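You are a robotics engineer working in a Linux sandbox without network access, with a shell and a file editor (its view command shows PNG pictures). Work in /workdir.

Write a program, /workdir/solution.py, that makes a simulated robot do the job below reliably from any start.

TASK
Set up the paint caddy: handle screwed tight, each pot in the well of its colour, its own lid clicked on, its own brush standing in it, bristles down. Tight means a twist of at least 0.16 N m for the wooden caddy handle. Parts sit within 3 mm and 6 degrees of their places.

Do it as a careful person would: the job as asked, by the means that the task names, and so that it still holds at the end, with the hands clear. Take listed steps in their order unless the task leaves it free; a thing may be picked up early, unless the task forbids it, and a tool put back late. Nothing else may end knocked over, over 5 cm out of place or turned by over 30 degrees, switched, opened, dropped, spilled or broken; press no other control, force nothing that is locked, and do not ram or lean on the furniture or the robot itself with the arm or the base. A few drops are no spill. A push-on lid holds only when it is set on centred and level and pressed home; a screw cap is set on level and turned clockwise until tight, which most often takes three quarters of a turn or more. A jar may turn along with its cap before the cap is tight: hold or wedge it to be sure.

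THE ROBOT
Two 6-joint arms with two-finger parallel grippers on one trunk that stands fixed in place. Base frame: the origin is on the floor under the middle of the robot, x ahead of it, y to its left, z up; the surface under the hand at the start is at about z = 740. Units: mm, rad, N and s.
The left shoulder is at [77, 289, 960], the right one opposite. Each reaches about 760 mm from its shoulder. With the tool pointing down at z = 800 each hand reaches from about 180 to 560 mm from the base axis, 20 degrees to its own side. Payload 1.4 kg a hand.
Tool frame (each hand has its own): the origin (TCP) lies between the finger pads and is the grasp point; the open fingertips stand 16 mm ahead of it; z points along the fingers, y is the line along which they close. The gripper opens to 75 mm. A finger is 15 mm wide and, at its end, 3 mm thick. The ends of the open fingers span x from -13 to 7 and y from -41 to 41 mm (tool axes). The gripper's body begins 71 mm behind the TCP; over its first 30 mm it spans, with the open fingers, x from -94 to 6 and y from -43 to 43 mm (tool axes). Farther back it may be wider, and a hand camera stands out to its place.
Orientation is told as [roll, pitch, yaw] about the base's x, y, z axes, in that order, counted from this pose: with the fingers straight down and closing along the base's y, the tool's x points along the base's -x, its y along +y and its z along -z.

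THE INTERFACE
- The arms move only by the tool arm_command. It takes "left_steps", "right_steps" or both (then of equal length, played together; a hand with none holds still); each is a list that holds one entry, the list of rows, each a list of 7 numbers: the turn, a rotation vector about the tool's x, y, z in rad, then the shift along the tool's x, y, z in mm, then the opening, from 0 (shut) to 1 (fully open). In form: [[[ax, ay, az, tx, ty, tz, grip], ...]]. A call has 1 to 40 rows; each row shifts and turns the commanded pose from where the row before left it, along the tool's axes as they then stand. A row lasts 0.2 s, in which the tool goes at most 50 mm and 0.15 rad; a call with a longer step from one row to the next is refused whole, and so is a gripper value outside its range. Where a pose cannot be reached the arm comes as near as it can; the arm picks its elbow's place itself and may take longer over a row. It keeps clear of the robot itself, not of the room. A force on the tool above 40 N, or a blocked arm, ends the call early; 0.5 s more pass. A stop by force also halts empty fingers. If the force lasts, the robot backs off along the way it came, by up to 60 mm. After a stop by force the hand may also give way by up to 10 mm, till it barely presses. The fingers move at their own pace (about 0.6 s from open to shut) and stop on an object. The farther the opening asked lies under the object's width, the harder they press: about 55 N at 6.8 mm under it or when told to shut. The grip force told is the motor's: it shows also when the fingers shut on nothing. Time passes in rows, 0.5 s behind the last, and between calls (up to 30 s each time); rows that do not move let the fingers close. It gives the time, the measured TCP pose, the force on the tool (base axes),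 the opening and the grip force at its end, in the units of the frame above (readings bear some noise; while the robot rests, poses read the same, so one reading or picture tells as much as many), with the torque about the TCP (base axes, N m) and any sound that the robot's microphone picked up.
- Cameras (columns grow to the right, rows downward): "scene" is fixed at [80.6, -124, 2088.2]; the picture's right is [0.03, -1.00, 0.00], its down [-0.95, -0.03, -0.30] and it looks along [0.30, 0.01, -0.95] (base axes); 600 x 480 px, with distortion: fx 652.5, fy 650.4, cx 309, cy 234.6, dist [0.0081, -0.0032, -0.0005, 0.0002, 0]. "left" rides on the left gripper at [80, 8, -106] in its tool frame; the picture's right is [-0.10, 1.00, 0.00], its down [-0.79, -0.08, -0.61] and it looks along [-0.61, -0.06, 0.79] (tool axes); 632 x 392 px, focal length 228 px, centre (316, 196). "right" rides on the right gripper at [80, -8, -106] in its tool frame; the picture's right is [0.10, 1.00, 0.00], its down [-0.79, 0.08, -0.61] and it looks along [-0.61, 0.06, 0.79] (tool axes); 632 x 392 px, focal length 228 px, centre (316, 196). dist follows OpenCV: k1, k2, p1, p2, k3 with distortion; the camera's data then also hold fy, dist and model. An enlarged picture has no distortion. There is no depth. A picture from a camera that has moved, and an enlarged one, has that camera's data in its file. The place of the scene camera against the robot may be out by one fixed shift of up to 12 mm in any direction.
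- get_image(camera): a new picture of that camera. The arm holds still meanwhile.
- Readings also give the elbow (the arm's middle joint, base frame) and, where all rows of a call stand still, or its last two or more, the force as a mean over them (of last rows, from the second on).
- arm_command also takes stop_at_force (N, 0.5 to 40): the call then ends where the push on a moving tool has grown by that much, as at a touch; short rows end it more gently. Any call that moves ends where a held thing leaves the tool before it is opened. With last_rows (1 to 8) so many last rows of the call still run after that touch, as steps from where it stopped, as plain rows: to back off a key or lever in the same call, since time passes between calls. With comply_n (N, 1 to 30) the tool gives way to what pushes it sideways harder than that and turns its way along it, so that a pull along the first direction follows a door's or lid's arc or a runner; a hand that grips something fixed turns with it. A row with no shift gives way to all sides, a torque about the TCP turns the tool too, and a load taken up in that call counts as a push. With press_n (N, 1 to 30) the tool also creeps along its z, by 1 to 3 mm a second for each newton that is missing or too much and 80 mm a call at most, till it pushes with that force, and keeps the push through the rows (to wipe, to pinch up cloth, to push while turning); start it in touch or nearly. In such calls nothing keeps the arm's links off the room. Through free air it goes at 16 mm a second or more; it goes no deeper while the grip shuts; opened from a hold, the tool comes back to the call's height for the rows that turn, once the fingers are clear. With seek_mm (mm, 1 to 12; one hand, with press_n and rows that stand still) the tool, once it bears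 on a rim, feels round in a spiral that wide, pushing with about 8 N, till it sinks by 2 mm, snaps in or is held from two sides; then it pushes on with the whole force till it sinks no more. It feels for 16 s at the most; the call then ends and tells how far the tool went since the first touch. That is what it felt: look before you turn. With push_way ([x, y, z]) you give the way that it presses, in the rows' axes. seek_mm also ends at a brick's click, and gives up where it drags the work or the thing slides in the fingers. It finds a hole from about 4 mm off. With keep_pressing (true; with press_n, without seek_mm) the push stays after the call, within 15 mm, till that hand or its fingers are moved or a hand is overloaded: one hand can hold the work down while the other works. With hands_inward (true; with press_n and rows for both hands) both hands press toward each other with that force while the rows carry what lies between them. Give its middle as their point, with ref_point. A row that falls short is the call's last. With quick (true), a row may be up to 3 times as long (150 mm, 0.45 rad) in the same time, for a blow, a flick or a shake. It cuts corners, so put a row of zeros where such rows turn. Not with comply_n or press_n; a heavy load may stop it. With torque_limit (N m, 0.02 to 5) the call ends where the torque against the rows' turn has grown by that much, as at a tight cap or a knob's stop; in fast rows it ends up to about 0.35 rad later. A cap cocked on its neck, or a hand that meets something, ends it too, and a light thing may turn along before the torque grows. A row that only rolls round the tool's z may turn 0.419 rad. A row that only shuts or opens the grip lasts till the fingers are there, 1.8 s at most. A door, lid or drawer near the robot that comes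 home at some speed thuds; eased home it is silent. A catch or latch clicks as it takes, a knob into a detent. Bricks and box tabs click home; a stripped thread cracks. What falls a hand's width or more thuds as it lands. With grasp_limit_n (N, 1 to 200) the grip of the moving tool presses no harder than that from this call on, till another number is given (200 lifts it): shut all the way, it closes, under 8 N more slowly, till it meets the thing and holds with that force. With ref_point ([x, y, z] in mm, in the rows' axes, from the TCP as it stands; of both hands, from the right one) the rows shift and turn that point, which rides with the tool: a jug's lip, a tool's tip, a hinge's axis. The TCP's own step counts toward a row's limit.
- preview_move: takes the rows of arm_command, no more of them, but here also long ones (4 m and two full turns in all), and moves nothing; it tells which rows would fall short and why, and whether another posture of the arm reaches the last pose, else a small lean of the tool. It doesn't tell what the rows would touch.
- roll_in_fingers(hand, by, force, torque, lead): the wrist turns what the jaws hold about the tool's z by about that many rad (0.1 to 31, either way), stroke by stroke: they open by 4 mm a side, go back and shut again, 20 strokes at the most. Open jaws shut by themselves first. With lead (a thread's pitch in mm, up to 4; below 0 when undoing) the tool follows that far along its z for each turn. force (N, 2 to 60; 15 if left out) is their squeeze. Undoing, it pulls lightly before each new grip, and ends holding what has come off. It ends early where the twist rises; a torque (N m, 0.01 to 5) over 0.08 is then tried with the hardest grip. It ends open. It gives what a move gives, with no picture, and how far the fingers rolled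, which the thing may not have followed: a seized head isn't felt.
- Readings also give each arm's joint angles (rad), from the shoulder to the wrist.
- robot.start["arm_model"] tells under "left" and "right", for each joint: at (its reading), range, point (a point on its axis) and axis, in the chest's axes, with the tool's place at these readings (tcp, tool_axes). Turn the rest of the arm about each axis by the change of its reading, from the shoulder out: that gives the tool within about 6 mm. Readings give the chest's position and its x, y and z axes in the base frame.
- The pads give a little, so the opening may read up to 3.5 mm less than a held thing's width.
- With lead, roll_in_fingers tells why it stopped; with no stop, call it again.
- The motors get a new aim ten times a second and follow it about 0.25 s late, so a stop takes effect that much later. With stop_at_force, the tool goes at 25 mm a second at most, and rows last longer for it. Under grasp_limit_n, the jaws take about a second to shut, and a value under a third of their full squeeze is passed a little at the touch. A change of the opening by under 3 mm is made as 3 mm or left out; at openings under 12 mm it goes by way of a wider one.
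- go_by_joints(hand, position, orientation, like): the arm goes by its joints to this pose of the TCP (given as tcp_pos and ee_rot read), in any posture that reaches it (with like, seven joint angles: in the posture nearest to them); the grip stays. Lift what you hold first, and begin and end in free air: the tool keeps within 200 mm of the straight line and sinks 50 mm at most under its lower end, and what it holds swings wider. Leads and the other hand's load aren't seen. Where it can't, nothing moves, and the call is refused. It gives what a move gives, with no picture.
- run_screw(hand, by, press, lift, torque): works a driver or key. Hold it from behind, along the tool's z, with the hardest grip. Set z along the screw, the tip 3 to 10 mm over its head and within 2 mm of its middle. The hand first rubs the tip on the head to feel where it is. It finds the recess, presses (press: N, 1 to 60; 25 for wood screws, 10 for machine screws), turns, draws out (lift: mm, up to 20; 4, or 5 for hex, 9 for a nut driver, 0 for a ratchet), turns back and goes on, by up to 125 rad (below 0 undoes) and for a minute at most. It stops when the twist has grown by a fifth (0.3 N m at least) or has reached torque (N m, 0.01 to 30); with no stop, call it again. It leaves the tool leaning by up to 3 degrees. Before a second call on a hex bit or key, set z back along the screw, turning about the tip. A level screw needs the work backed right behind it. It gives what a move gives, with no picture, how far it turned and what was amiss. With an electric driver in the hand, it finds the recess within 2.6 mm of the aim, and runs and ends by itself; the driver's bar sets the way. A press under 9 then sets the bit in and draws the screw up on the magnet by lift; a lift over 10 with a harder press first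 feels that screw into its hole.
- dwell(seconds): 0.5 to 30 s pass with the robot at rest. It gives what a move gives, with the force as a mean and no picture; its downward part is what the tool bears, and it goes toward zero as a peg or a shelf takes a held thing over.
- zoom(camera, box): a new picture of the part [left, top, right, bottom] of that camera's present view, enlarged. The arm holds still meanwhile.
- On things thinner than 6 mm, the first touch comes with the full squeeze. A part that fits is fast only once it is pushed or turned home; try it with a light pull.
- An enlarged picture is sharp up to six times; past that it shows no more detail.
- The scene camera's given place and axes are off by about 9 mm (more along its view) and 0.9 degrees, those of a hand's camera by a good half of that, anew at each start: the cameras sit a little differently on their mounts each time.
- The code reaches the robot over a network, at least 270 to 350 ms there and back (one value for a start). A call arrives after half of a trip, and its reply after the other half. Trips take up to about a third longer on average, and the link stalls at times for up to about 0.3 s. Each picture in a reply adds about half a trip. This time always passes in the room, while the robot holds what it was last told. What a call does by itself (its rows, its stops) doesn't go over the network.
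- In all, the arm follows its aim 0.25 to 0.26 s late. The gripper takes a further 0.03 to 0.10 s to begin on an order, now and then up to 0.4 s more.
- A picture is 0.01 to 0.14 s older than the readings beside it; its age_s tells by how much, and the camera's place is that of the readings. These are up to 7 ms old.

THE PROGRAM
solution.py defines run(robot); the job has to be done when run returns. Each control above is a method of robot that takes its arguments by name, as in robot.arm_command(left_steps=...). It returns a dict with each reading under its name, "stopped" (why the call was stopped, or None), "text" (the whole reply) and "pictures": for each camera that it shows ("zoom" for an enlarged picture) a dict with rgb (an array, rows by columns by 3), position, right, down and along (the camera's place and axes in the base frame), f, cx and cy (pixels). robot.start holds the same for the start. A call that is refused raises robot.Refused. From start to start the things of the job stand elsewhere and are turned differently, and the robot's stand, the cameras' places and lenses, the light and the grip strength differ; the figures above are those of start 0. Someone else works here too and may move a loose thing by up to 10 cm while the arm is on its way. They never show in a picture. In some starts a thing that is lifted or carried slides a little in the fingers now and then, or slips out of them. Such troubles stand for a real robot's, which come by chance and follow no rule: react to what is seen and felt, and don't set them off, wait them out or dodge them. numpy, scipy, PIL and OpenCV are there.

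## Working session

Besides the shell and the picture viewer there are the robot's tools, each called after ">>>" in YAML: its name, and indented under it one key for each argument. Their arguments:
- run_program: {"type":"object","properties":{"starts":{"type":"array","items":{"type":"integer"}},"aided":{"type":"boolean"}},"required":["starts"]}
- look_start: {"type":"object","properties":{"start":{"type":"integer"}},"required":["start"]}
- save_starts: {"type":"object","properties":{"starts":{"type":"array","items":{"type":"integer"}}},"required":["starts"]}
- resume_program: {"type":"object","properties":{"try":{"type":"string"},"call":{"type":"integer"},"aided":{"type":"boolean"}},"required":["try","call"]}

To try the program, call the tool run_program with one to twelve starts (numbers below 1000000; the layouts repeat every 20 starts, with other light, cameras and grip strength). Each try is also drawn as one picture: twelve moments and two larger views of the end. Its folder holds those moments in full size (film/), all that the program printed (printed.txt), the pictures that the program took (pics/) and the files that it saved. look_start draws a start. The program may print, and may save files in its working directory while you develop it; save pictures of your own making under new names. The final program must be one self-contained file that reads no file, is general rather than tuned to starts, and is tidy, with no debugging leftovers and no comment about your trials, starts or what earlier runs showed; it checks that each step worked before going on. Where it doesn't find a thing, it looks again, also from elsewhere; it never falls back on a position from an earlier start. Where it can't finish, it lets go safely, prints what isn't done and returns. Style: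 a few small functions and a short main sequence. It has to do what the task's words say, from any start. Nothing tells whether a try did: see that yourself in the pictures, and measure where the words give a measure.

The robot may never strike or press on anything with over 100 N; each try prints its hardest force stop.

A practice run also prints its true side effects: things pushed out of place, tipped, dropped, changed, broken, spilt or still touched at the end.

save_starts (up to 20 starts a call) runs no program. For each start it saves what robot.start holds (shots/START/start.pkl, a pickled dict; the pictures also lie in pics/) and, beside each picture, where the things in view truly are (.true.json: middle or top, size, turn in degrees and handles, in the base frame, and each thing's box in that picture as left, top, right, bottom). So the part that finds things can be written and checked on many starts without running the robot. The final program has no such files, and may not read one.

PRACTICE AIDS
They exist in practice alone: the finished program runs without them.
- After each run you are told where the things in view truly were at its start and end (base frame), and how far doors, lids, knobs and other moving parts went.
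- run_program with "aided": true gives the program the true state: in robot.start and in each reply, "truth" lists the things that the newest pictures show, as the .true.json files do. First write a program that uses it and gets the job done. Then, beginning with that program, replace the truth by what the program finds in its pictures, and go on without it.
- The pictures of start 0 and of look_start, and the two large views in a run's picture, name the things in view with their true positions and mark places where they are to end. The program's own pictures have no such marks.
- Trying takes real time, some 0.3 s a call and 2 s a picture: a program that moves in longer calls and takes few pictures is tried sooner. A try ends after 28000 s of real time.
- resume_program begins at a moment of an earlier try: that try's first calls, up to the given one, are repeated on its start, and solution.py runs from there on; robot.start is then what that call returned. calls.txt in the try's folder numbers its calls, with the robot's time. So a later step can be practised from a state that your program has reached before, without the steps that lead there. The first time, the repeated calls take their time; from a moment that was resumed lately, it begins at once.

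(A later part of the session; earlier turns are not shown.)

>>> run_program:
  starts: [10]
  aided: true

```text
start 10: the program ran to its end; ended at 4 s after 6 calls; force stops 0; side effects: none; picture: runs/003_start10/film.png
truly, at the start (base frame, mm): paint caddy middle [463.0, 111.0, 764.0], turned -85.0 degrees; red paint pot middle [494.0, 466.0, 771.0], turned -97.0 degrees; red chubby brush middle [498.0, -217.0, 822.0], turned -98.0 degrees; yellow paint pot middle [682.0, 419.0, 771.0], turned 130.0 degrees; yellow chubby brush middle [491.0, -263.0, 822.0], turned -98.0 degrees; green paint pot middle [349.0, 215.0, 771.0], turned -180.0 degrees; green chubby brush middle [485.0, -308.0, 822.0], turned -98.0 degrees; blue paint pot middle [587.0, 85.0, 771.0], turned -84.0 degrees; blue chubby brush middle [504.0, -172.0, 822.0], turned -98.0 degrees; wooden caddy handle middle [609.0, -238.0, 757.0], turned -35.0 degrees; red funnel lid middle [596.0, -32.0, 751.0], turned 135.0 degrees; yellow funnel lid middle [330.0, 328.0, 751.0], turned 63.0 degrees; green funnel lid middle [331.0, 107.0, 751.0], turned -112.0 degrees; blue funnel lid middle [597.0, 297.0, 751.0], turned -67.0 degrees; brush block middle [494.0, -240.0, 764.0], turned -98.0 degrees
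truly, at the end (base frame, mm): paint caddy middle [463.0, 111.0, 764.0], turned -85.0 degrees; red paint pot middle [494.0, 466.0, 771.0], turned -97.0 degrees; red chubby brush middle [498.0, -217.0, 822.0], turned -98.0 degrees; yellow paint pot middle [682.0, 419.0, 771.0], turned 130.0 degrees; yellow chubby brush middle [491.0, -263.0, 822.0], turned -98.0 degrees; green paint pot middle [349.0, 215.0, 771.0], turned -180.0 degrees; green chubby brush middle [485.0, -308.0, 822.0], turned -98.0 degrees; blue paint pot middle [587.0, 85.0, 771.0], turned -84.0 degrees; blue chubby brush middle [504.0, -172.0, 822.0], turned -98.0 degrees; wooden caddy handle middle [609.0, -238.0, 757.0], turned -35.0 degrees; red funnel lid middle [596.0, -32.0, 751.0], turned 135.0 degrees; yellow funnel lid middle [330.0, 328.0, 751.0], turned 63.0 degrees; green funnel lid middle [331.0, 107.0, 751.0], turned -112.0 degrees; blue funnel lid middle [597.0, 297.0, 751.0], turned -67.0 degrees; brush block middle [494.0, -240.0, 764.0], turned -98.0 degrees
array([-0.4855, -0.5762, -0.6575]), 'along': array([ 0.4236,  0.5028, -0.7535]), 'f': 3483.8, 'cx': 562.3, 'cy': 57.3, 'age_s': 0.041, 'rgb': (479, 600, 3)}
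5.96 times; it has an f, cx and cy of its own
dict_keys(['stopped', 'text', '5.96 times; it has an f, cx and cy of its own', 'truth', 'pictures'])
[{'name': 'paint caddy', 'centre': [463.0, 111.0, 764.0], 'size': [352.0, 92.0, 48.0], 'yaw': -85.0, 'tilt': 0, 'foot_top_z': [740.0, 788.0]}, {'name': 'red paint pot', 'centre': [494.0, 466.0, 771.0], 'size': [48.0, 48.0, 62.0], 'yaw': -97.0, 'tilt': 0, 'foot_top_z': [740.0, 802.0]}, {'name': 'red chubby brush', 'centre': [498.0, -217.0, 822.0], 'size': [15.0, 15.0, 149.0], 'yaw': -98.0, 'tilt': 0, 'foot_top_z': [748.0, 897.0]}, {'name': 'yellow paint pot', 'centre': [682.0, 419.0, 771.0], 'size': [48.0, 48.0, 62.0], 'yaw': 130.0, 'tilt': 0, 'foot_top_z': [740.0, 802.0]}, {'name': 'yellow chubby brush', 'centre': [491.0, -263.0, 822.0], 'size': [15.0, 15.0, 149.0], 'yaw': -98.0, 'tilt': 0, 'foot_top_z': [748.0, 897.0]}, {'name': 'green paint pot', 'centre': [349.0, 215.0, 771.0], 'size': [48.0, 48.0, 62.0], 'yaw': -180.0, 'tilt': 0, 'foot_top_z': [740.0, 802.0]}, {'name': 'green chubby brush', 'centre': [485.0, -308.0, 822.0], 'size': [15.0, 15.0, 149.0], 'yaw': -98.0, 'tilt': 0, 'foot_top_z': [748.0, 897.0]}, {'name': 'blue paint pot', 'centre': [587.0, 85.0, 771.0], 'size': [48.0, 48.0, 62.0], 'yaw': -84.0, 'tilt': 0, 'foot_top_z': [740.0, 802.0]}, {'name': 'blue chubby brush', 'centre': [504.0, -172.0, 822.0], 'size': [15.0, 15.0, 149.0], 'yaw': -98.0, 'tilt': 0, 'foot_top_z': [748.0, 897.0]}, {'name': 'wooden caddy handle', 'centre': [609.0, -238.0, 757.0], 'size': [36.0, 36.0, 109.0], 'yaw': -35.0, 'tilt': 88, 'foot_top_z': [737.0, 777.0]}, {'name': 'red funnel lid', 'centre': [596.0, -32.0, 751.0], 'size': [56.0, 56.0, 22.0], 'yaw': 135.0, 'tilt': 0, 'foot_top_z': [740.0, 762.0]}, {'name': 'yellow funnel lid', 'centre':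 [330.0, 328.0, 751.0], 'size': [56.0, 56.0, 22.0], 'yaw': 63.0, 'tilt': 0, 'foot_top_z': [740.0, 762.0]}, {'name': 'green funnel lid', 'centre': [331.0, 107.0, 751.0], 'size': [56.0, 56.0, 22.0], 'yaw': -112.0, 'tilt': 0, 'foot_top_z': [740.0, 762.0]}, {'name': 'blue funnel lid', 'centre': [597.0, 297.0, 751.0], 'size': [56.0, 56.0, 22.0], 'yaw': -67.0, 'tilt': 0, 'foot_top_z': [740.0, 762.0]}, {'name': 'brush block', 'centre': [494.0, -240.0, 764.0], 'size': [190.0, 56.0, 48.0], 'yaw': -98.0, 'tilt': 0, 'foot_top_z': [740.0, 788.0]}]
```

```bash
cd /workdir; ls -R runs/003_start10 | head -50; cat runs/003_start10/printed.txt | head -5; cat runs/003_start10/calls.txt; python3 -c "
import cv2,numpy as np,glob
fs=[f'runs/003_start10/z{i}.png' for i in range(6)]
ims=[cv2.imread(f) for f in fs]
o=np.zeros((960,1800,3),np.uint8)
for i,m in enumerate(ims):
    print(m.shape); m=m[:480,:600]; o[i//3*480:i//3*480+m.shape[0],i%3*600:i%3*600+m.shape[1]]=m
cv2.imwrite('dev/v.png',o)
"
```

```text
runs/003_start10:
calls.txt
film
film.png
pics
printed.txt
solution.py
z0.png
z1.png
z2.png
z3.png
z4.png
z5.png

runs/003_start10/film:
00_0s.png
01_0s.png
02_0s.png
03_0s.png
04_0s.png
05_0s.png
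06_4s.png
07_4s.png
08_4s.png
09_4s.png
10_4s.png
11_4s.png

runs/003_start10/pics:
000_left.json
000_left.png
000_right.json
000_right.png
000_scene.json
000_scene.png
001_zoom.json
001_zoom.png
002_zoom.json
002_zoom.png
003_zoom.json
003_zoom.png
004_zoom.json
004_zoom.png
005_zoom.json
005_zoom.png
006_zoom.json
006_zoom.png
['Refused', 'start']
{'position': array([  87.3, -441.4, 1660.9]), 'right': array([ 0.7648, -0.6443,  0.    ]), 'down': array([-0.4855, -0.5762, -0.6575]), 'along': array([ 0.4236,  0.5028, -0.7535]), 'f': 1138.3, 'cx': 49.8, 'cy': 301.8, 'age_s': 0.046, 'rgb': (479, 600, 3)}
1.95 times; it has an f, cx and cy of its own
{'position': array([  87.3, -441.4, 1660.9]), 'right': array([ 0.7648, -0.6443,  0.    ]), 'down': array([-0.4855, -0.5762, -0.6575]), 'along': array([ 0.4236,  0.5028, -0.7535]), 'f': 1689.9, 'cx': 297.0, 'cy': 42.3, 'age_s': 0.051, 'rgb': (479, 600, 3)}
2.89 times; it has an f, cx and cy of its own
1 0.2 s zoom
2 0.9 s zoom
3 1.5 s zoom
4 2.2 s zoom
5 3.0 s zoom
6 3.7 s zoom
(479, 600, 3)
(479, 600, 3)
(479, 600, 3)
(479, 600, 3)
(479, 600, 3)
(479, 600, 3)
```

View /workdir/dev/v.png

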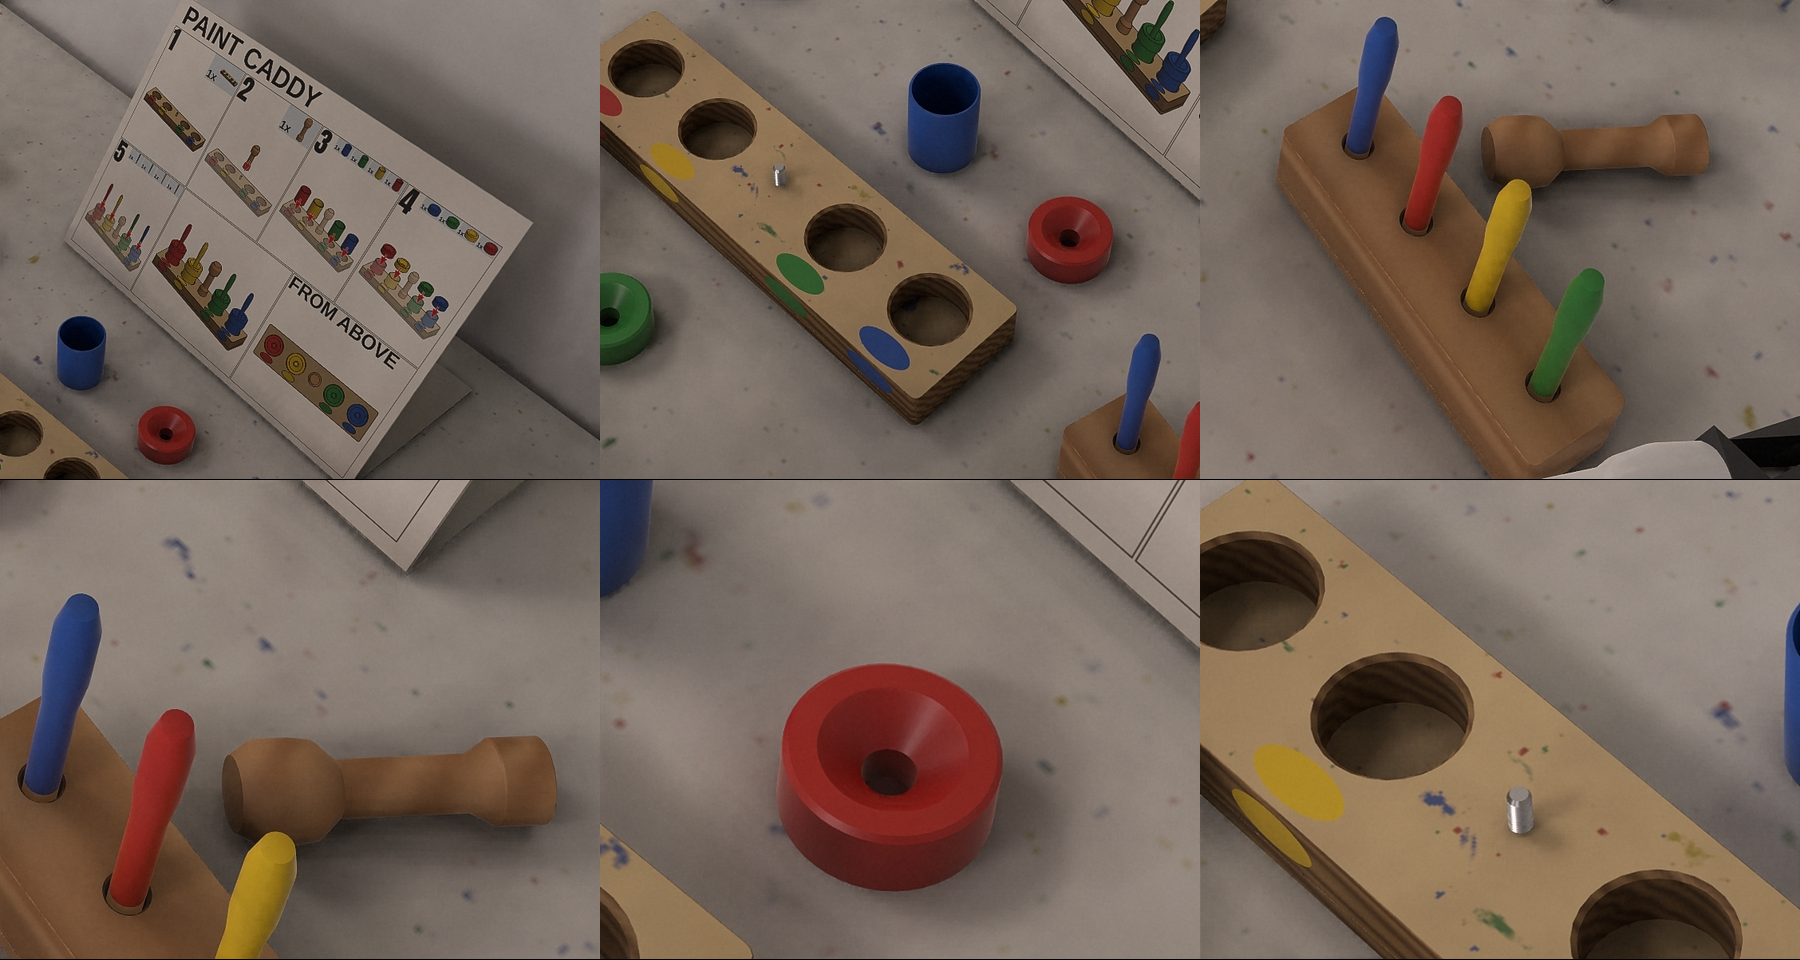

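View /workdir/runs/003_start10/film.png

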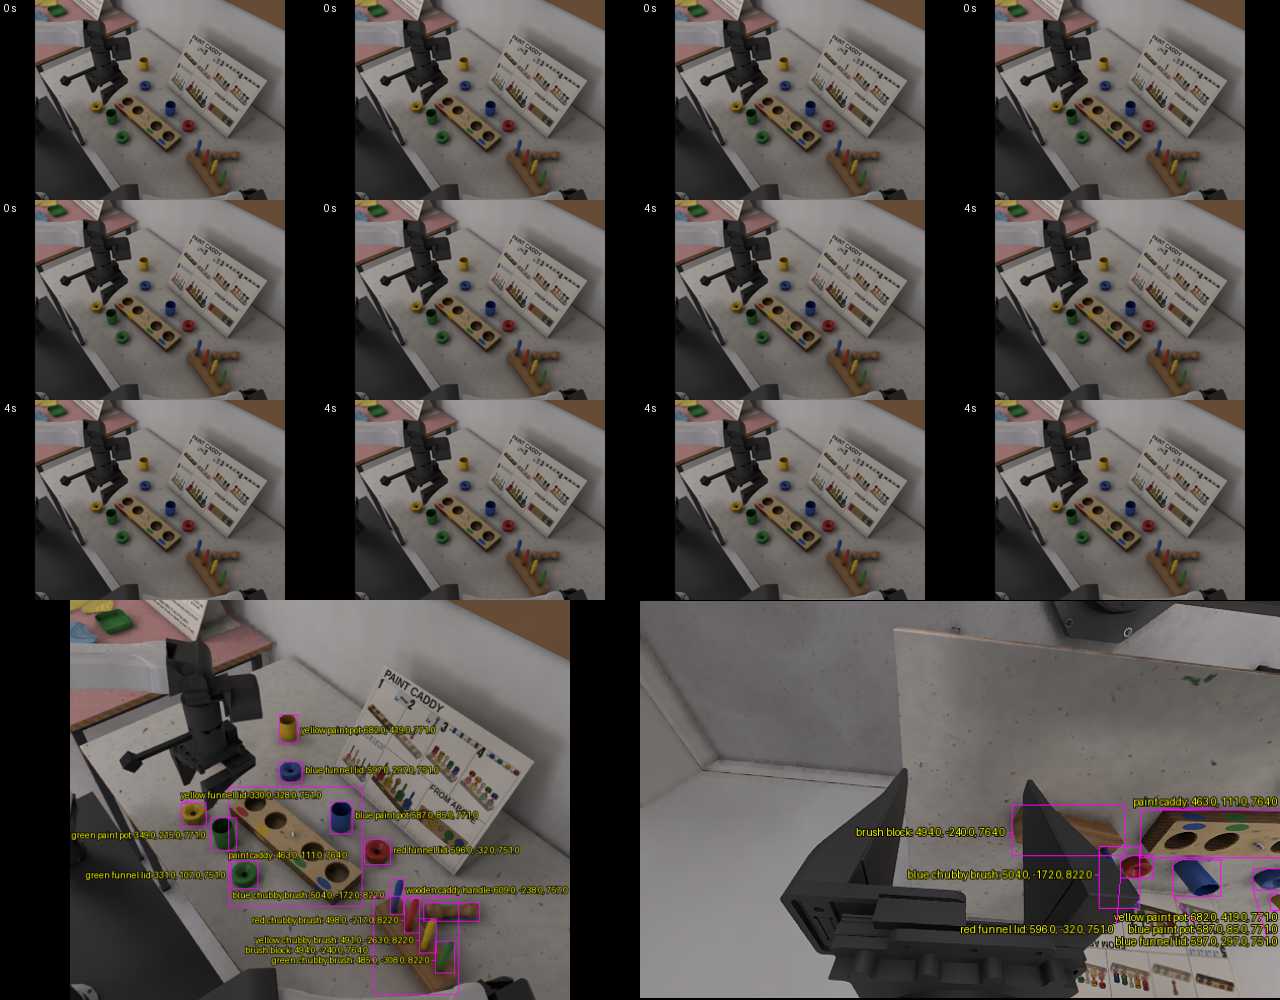

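```bash
cd /workdir; cat > dev/k.py <<'E'
import pickle, numpy as np
from scipy.spatial.transform import Rotation as Rot
np.set_printoptions(precision=2,suppress=True,linewidth=200)
for s in [0,1,5,14]:
  d=pickle.load(open(f'shots/{s}/start.pkl','rb'))
  for side in ['left','right']:
    m=d['arm_model'][side]
    idx=[0,1,3,4,5,6]
    P=np.array(m['point'])[idx];A=np.array(m['axis'])[idx];q=np.array(m['at'])[idx]
    t=np.array(m['tcp']);Rt=np.array(m['tool_axes']).T
    # to zero config
    for i in range(6):
        R=Rot.from_rotvec(-q[i]*A[i]/np.linalg.norm(A[i])).as_matrix()
        P[i+1:]=(P[i+1:]-P[i])@R.T+P[i];A[i+1:]=A[i+1:]@R.T
        t=R@(t-P[i])+P[i];Rt=R@Rt
    print(s,side,P.ravel(),'\n ',A.ravel(),t,Rt.ravel())
    print('  cam', {k:(np.round(v,3) if k!='rgb' else v.shape) for k,v in d['pictures'][side].items() if k in('f','cx','cy','dist','rgb')})
E
python3 dev/k.py; python3 - <<'E'
import pickle,numpy as np
from scipy.spatial.transform import Rotation as Rot
np.set_printoptions(precision=3,suppress=True,linewidth=200)
for s in range(20):
  d=pickle.load(open(f'/workdir/shots/{s}/start.pkl','rb'))
  o=[]
  for side in ['left','right']:
    p=d['pictures'][side]
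    R=Rot.from_euler('xyz',d[side+'_ee_rot']).as_matrix()@np.diag([-1,1,-1])
    o+=[R.T@(p['position']-d[side+'_tcp_pos']),R.T@p['along'],p['f']]
  print(s,*o, d['pictures']['scene'].get('dist'))
E
```

```text
0 left [ 60.   300.   -40.9   79.95 299.99   0.    80.   299.99 263.99  19.99 299.98 508.94 -19.53 299.95 582.95  19.91 264.66 583.04] 
  [ 0.  0. -1. -0.  1.  0. -0.  1.  0. -0.  1. -0. -1. -0. -0. -0.  1. -0.] [ 63.93 133.7  583.01] [ 1. -0.  0.  0.  0. -1.  0.  1.  0.]
  cam {'f': np.float64(228.3), 'cx': np.float64(316.0), 'cy': np.float64(196.0), 'rgb': (392, 632, 3)}
0 right [  60.   -300.    -40.9    80.04 -299.97    0.     79.97 -299.93  264.03   19.96 -299.95  509.07  -19.51 -300.    583.14   19.98 -264.76  583.15] 
  [ 0.  0.  1. -0.  1.  0. -0.  1. -0. -0.  1.  0.  1.  0. -0. -0.  1. -0.] [  64.01 -133.7   583.11] [ 1.  0. -0.  0. -0.  1. -0. -1. -0.]
  cam {'f': np.float64(228.3), 'cx': np.float64(316.0), 'cy': np.float64(196.0), 'rgb': (392, 632, 3)}
1 left [ 60.   300.   -40.9   79.96 299.94   0.    80.   299.94 263.97  20.02 300.   509.05 -19.4  300.06 583.02  20.1  264.72 582.94] 
  [ 0.  0. -1. -0.  1.  0. -0.  1. -0. -0.  1. -0. -1. -0.  0. -0.  1. -0.] [ 64.08 133.72 582.98] [ 1.  0.  0. -0.  0. -1. -0.  1.  0.]
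  cam {'f': np.float64(228.3), 'cx': np.float64(316.0), 'cy': np.float64(196.0), 'rgb': (392, 632, 3)}
1 right [  60.   -300.    -40.9    79.99 -299.95    0.     79.94 -299.98  263.97   19.9  -299.97  508.95  -19.64 -300.01  582.96   19.81 -264.72  582.96] 
  [ 0.  0.  1.  0.  1.  0.  0.  1.  0.  0.  1.  0.  1. -0.  0.  0.  1.  0.] [  63.83 -133.72  582.99] [ 1.  0.  0. -0.  0.  1.  0. -1.  0.]
  cam {'f': np.float64(228.3), 'cx': np.float64(316.0), 'cy': np.float64(196.0), 'rgb': (392, 632, 3)}
5 left [ 60.   300.   -40.9   80.01 299.96  -0.    80.03 300.   264.01  20.01 299.97 508.97 -19.52 299.97 583.01  19.97 264.71 583.04] 
  [ 0.  0. -1.  0.  1.  0.  0.  1.  0.  0.  1.  0. -1.  0. -0.  0.  1.  0.] [ 63.95 133.67 583.12] [ 1. -0. -0. -0. -0. -1.  0.  1. -0.]
  cam {'f': np.float64(228.3), 'cx': np.float64(316.0), 'cy': np.float64(196.0), 'rgb': (392, 632, 3)}
5 right [  60.   -300.    -40.9    79.97 -300.      0.     79.98 -299.98  264.05   20.05 -299.95  509.04  -19.5  -299.94  582.98   19.98 -264.59  583.06] 
  [ 0.  0.  1.  0.  1.  0.  0.  1. -0.  0.  1.  0.  1. -0. -0.  0.  1.  0.] [  63.99 -133.58  582.99] [ 1.  0.  0. -0. -0.  1.  0. -1.  0.]
  cam {'f': np.float64(228.3), 'cx': np.float64(316.0), 'cy': np.float64(196.0), 'rgb': (392, 632, 3)}
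14 left [ 60.   300.   -40.9   79.99 299.92  -0.    79.96 299.97 263.99  19.92 300.01 509.05 -19.53 300.01 583.04  19.95 264.7  583.01] 
  [ 0.  0. -1. -0.  1.  0. -0.  1. -0. -0.  1. -0. -1. -0.  0. -0.  1. -0.] [ 63.94 133.65 583.03] [ 1.  0.  0.  0.  0. -1. -0.  1.  0.]
  cam {'f': np.float64(228.3), 'cx': np.float64(316.0), 'cy': np.float64(196.0), 'rgb': (392, 632, 3)}
14 right [  60.   -300.    -40.9    79.97 -299.96    0.     80.02 -299.92  263.99   20.   -299.97  509.    -19.45 -300.01  583.     20.05 -264.69  583.01] 
  [ 0.  0.  1.  0.  1.  0.  0.  1. -0.  0.  1.  0.  1. -0. -0. -0.  1. -0.] [  64.01 -133.62  582.96] [ 1. -0. -0. -0. -0.  1. -0. -1. -0.]
  cam {'f': np.float64(228.3), 'cx': np.float64(316.0), 'cy': np.float64(196.0), 'rgb': (392, 632, 3)}
0 [  80.019    8.458 -105.83 ] [-0.61  -0.061  0.79 ] 228.3 [  79.459   -8.608 -106.373] [-0.609  0.059  0.791] 228.3 [ 0.008 -0.003 -0.001  0.     0.   ]
1 [  79.227    8.454 -105.929] [-0.611 -0.061  0.79 ] 228.3 [  80.648   -7.911 -106.221] [-0.611  0.059  0.79 ] 228.3 [ 0.008 -0.003 -0.001  0.     0.   ]
2 [  79.906    7.659 -105.94 ] [-0.61  -0.061  0.79 ] 228.3 [  78.752   -8.088 -106.276] [-0.609  0.059  0.791] 228.3 [ 0.008 -0.003 -0.001  0.     0.   ]
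3 [  79.169    8.004 -105.645] [-0.61  -0.062  0.79 ] 228.3 [  80.481   -7.973 -106.483] [-0.61   0.059  0.79 ] 228.3 [ 0.008 -0.003 -0.001  0.     0.   ]
4 [  79.039    7.743 -106.004] [-0.612 -0.057  0.789] 228.3 [  80.52    -7.337 -105.902] [-0.611  0.061  0.789] 228.3 [ 0.008 -0.003 -0.001  0.     0.   ]
5 [  78.9      8.125 -106.224] [-0.609 -0.059  0.791] 228.3 [  80.      -7.398 -106.093] [-0.61  0.06  0.79] 228.3 [ 0.008 -0.003 -0.001  0.     0.   ]
6 [  79.315    7.174 -105.963] [-0.609 -0.061  0.791] 228.3 [  79.599   -6.613 -106.671] [-0.609  0.058  0.791] 228.3 [ 0.008 -0.003 -0.001  0.     0.   ]
7 [  78.631    8.402 -105.251] [-0.61  -0.059  0.79 ] 228.3 [  80.722   -8.502 -106.252] [-0.61  0.06  0.79] 228.3 [ 0.008 -0.003 -0.001  0.     0.   ]
8 [  79.16     7.982 -106.131] [-0.61  -0.059  0.79 ] 228.3 [  80.804   -7.281 -106.332] [-0.611  0.059  0.79 ] 228.3 [ 0.008 -0.003 -0.001  0.     0.   ]
9 [  79.718    7.08  -106.11 ] [-0.609 -0.059  0.791] 228.3 [  78.413   -6.675 -106.249] [-0.609  0.059  0.791] 228.3 [ 0.008 -0.003 -0.001  0.     0.   ]
10 [  79.669    8.371 -106.008] [-0.61  -0.059  0.79 ] 228.3 [  80.047   -8.655 -106.334] [-0.609  0.059  0.791] 228.3 [ 0.008 -0.003 -0.001  0.     0.   ]
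11 [  79.652    7.311 -105.84 ] [-0.608 -0.061  0.792] 228.3 [  78.338   -6.99  -105.463] [-0.609  0.059  0.791] 228.3 [ 0.008 -0.003 -0.001  0.     0.   ]
12 [  79.443    8.058 -106.282] [-0.61  -0.061  0.79 ] 228.3 [  80.431   -7.838 -106.662] [-0.61   0.057  0.79 ] 228.3 [ 0.008 -0.003 -0.001  0.     0.   ]
13 [  80.186    7.906 -106.103] [-0.61 -0.06  0.79] 228.3 [  78.648   -8.182 -106.333] [-0.61   0.059  0.79 ] 228.3 [ 0.008 -0.003 -0.001  0.     0.   ]
14 [  79.216    8.033 -105.949] [-0.61  -0.059  0.791] 228.3 [  80.64    -7.959 -106.628] [-0.61   0.059  0.79 ] 228.3 [ 0.008 -0.003 -0.001  0.     0.   ]
15 [  79.211    7.771 -106.12 ] [-0.61  -0.059  0.791] 228.3 [  80.514   -7.613 -106.141] [-0.61   0.061  0.79 ] 228.3 [ 0.008 -0.003 -0.001  0.     0.   ]
16 [  80.053    8.073 -105.042] [-0.609 -0.06   0.791] 228.3 [  80.47    -7.277 -106.299] [-0.609  0.059  0.791] 228.3 [ 0.008 -0.003 -0.001  0.     0.   ]
17 [  79.281    8.605 -105.791] [-0.609 -0.061  0.791] 228.3 [  80.104   -8.487 -106.521] [-0.608  0.06   0.792] 228.3 [ 0.008 -0.003 -0.001  0.     0.   ]
18 [  78.899    7.802 -106.155] [-0.608 -0.061  0.791] 228.3 [  80.255   -7.382 -106.271] [-0.608  0.059  0.791] 228.3 [ 0.008 -0.003 -0.001  0.     0.   ]
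19 [  80.031    8.241 -106.067] [-0.608 -0.059  0.792] 228.3 [  79.15    -9.182 -106.215] [-0.609  0.06   0.791] 228.3 [ 0.008 -0.003 -0.001  0.     0.   ]
```

```bash
cd /workdir; cat > solution.py <<'E'
import numpy as np, time
from scipy.spatial.transform import Rotation as Rot
def show(tag,r):
    print(tag, {k:v for k,v in r.items() if k not in('pictures','truth','text') and not k.startswith('left')and not k.startswith('chest')}, list(r.get('pictures',{})), 'real %.1f'%(time.time()-T0))
def run(robot):
    global T0
    T0=time.time()
    z=[0,0,0,0,0,0,1]
    for i in range(2):
        r=robot.arm_command(right_steps=[[z]]); show('zero',r)
    print(r['text'])
    r=robot.arm_command(right_steps=[[[0,0,0,-20,0,0,1]]*5]); show('fwd100',r)
    r=robot.arm_command(right_steps=[[z]]); show('zero',r)
    r=robot.arm_command(right_steps=[[z]]); show('zero',r)
    r=robot.arm_command(right_steps=[[[0,0,0,20,0,0,1]]*5]); show('back100',r)
    for i in range(4):
        r=robot.arm_command(right_steps=[[[0,0,0,0,1,0,1]]]); show('y+1',r)
    for i in range(4):
        r=robot.arm_command(right_steps=[[[0,0,0,0,-1,0,1]]]); show('y-1',r)
    for i in range(4):
        r=robot.arm_command(right_steps=[[[0,0,0,0,0,2,1]]]); show('z+2',r)
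    for i in range(4):
        r=robot.arm_command(right_steps=[[[0,0,0,0,0,-2,1]]]); show('z-2',r)
    r=robot.arm_command(right_steps=[[[0,0.1,0,0,0,0,1]]*5]); show('pitch .5',r)
    r=robot.arm_command(right_steps=[[[0,-0.1,0,0,0,0,1]]*5]); show('pitch -.5',r)
    r=robot.arm_command(right_steps=[[[0,0,0.1,10,0,0,1]]*5]); show('roll .5 + x',r)
    r=robot.preview_move(right_steps=[[[0,0,0,-400,0,0,1]]]); print(r)
    r=robot.dwell(seconds=1); show('dwell',r)
    r=robot.get_image(camera='right'); show('img',r)
    r=robot.go_by_joints(hand='right',position=[350,-350,950],orientation=[0,0,0]); show('gbj',r); print(r['text'])
    r=robot.arm_command(right_steps=[[z]]); show('zero',r)
    r=robot.arm_command(right_steps=[[[0,0,0,0,0,0,0]]]); show('shut',r)
    r=robot.zoom(camera='right',box=[216,96,416,296]); show('zoom',r); print(r['pictures']['zoom']['rgb'].shape)
    r=robot.zoom(camera='right',box=[0,0,632,392]); show('zoom',r); print(r['pictures']['zoom']['rgb'].shape)
    r=robot.zoom(camera='right',box=[116,146,516,246]); show('zoom',r); print(r['pictures']['zoom']['rgb'].shape)
    r=robot.zoom(camera='right',box=[266,46,366,346]); show('zoom',r); print(r['pictures']['zoom']['rgb'].shape)
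E
```

```text
(no output)
```

>>> run_program:
  starts: [1]

```text
start 1: the program ran to its end; ended at 38 s after 35 calls; force stops 0; side effects: none; picture: runs/004_start1/film.png
truly, at the start (base frame, mm): paint caddy middle [441.0, 6.0, 764.0], turned -89.0 degrees; red paint pot middle [553.0, 100.0, 771.0], turned -47.0 degrees; red chubby brush middle [403.0, -336.0, 822.0], turned -58.0 degrees; yellow paint pot middle [648.0, 276.0, 771.0], turned -115.0 degrees; yellow chubby brush middle [428.0, -375.0, 822.0], turned -58.0 degrees; green paint pot middle [587.0, -15.0, 771.0], turned -4.0 degrees; green chubby brush middle [453.0, -413.0, 822.0], turned -58.0 degrees; blue paint pot middle [486.0, 324.0, 771.0], turned -165.0 degrees; blue chubby brush middle [379.0, -297.0, 822.0], turned -58.0 degrees; wooden caddy handle middle [570.0, -130.0, 757.0], turned 40.0 degrees; red funnel lid middle [301.0, -74.0, 751.0], turned -91.0 degrees; yellow funnel lid middle [321.0, 132.0, 751.0], turned 152.0 degrees; green funnel lid middle [545.0, -286.0, 751.0], turned -156.0 degrees; blue funnel lid middle [317.0, 19.0, 751.0], turned -53.0 degrees; brush block middle [416.0, -355.0, 764.0], turned -58.0 degrees
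truly, at the end (base frame, mm): paint caddy middle [441.0, 6.0, 764.0], turned -89.0 degrees; red paint pot middle [553.0, 100.0, 771.0], turned -47.0 degrees; red chubby brush middle [403.0, -336.0, 822.0], turned -58.0 degrees; yellow paint pot middle [648.0, 276.0, 771.0], turned -115.0 degrees; yellow chubby brush middle [428.0, -375.0, 822.0], turned -58.0 degrees; green paint pot middle [587.0, -15.0, 771.0], turned -4.0 degrees; green chubby brush middle [453.0, -413.0, 822.0], turned -58.0 degrees; blue paint pot middle [486.0, 324.0, 771.0], turned -165.0 degrees; blue chubby brush middle [379.0, -297.0, 822.0], turned -58.0 degrees; wooden caddy handle middle [570.0, -130.0, 757.0], turned 40.0 degrees; red funnel lid middle [301.0, -74.0, 751.0], turned -91.0 degrees; yellow funnel lid middle [321.0, 132.0, 751.0], turned 152.0 degrees; green funnel lid middle [545.0, -286.0, 751.0], turned -156.0 degrees; blue funnel lid middle [317.0, 19.0, 751.0], turned -53.0 degrees; brush block middle [416.0, -355.0, 764.0], turned -58.0 degrees
 real 7.4
gbj {'stopped': None, 'clock': 33.3, 'right_tcp_pos': [349.8, -350.1, 946.8], 'right_ee_rot': [-0.025, -0.017, -0.07], 'right_contact_force': [-1.5, -0.2, -1.6], 'right_ft_torque': [0.01, -0.03, -0.01], 'right_width': 74.9, 'right_gripper_force': 0.0, 'right_joint angles': [-0.147, 0.239, 0.0, 1.686, 1.197, 1.593, -0.077], 'right_elbow': [142.0, -312.1, 1217.1]} [] real 7.7
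clock: 33.3
left_tcp_pos: [287.0, 424.9, 966.3]
left_ee_rot: [0.009, 0.012, 0.007]
left_contact_force: [-0.8, 0.8, 0.6]
left_ft_torque: [-0.01, 0.02, -0.02]
left_width: 74.9
left_gripper_force: 0.0
left_joint angles: [-0.426, 0.11, 0.0, 1.766, 1.274, 1.585, -0.417]
left_elbow: [104.0, 320.1, 1222.1]
right_tcp_pos: [349.8, -350.1, 946.8]
right_ee_rot: [-0.025, -0.017, -0.07]
right_contact_force: [-1.5, -0.2, -1.6]
right_ft_torque: [0.01, -0.03, -0.01]
right_width: 74.9
right_gripper_force: 0.0
right_joint angles: [-0.147, 0.239, 0.0, 1.686, 1.197, 1.593, -0.077]
right_elbow: [142.0, -312.1, 1217.1]
chest position: [0.2, -0.1, 959.9]
chest axes: [[1.0, 0.0, 0.0], [0.0, 1.0, 0.0001], [0.0, -0.0001, 1.0]]
zero {'stopped': None, 'clock': 34.4, 'right_tcp_pos': [347.1, -350.9, 949.8], 'right_ee_rot': [-0.009, -0.005, -0.01], 'right_contact_force': [-2.0, -0.1, -1.0], 'right_mean force': [-1.59, 0.57, -1.09], 'right_ft_torque': [-0.02, -0.02, -0.02], 'right_width': 74.9, 'right_gripper_force': 0.1, 'right_joint angles': [-0.15, 0.239, 0.0, 1.676, 1.22, 1.58, -0.138], 'right_elbow': [141.9, -311.9, 1216.0], "right joints allow a turn about the tool's z of": [2.269, -1.92]} [] real 8.1
shut {'stopped': None, 'clock': 36.2, 'right_tcp_pos': [347.4, -350.6, 949.8], 'right_ee_rot': [-0.011, -0.007, -0.011], 'right_contact_force': [-1.9, 1.0, -0.7], 'right_mean force': [-1.64, 0.35, -0.64], 'right_ft_torque': [-0.01, 0.02, -0.02], 'right_width': 0.0, 'right_gripper_force': 39.3, 'right_joint angles': [-0.148, 0.239, 0.0, 1.676, 1.22, 1.58, -0.138], 'right_elbow': [141.9, -311.9, 1216.0], "right joints allow a turn about the tool's z of": [2.269, -1.92]} [] real 8.4
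zoom {'stopped': None, '1.96 times; it has an f, cx and cy of its own': ''} ['zoom'] real 8.8
(392, 632, 3)
zoom {'stopped': None, '1.00 times; it has an f, cx and cy of its own': ''} ['zoom'] real 9.1
(392, 632, 3)
zoom {'stopped': None, '1.58 times; it has an f, cx and cy of its own': ''} ['zoom'] real 9.4
(392, 632, 3)
zoom {'stopped': None, '1.31 times; it has an f, cx and cy of its own': ''} ['zoom'] real 9.7
(392, 632, 3)
```

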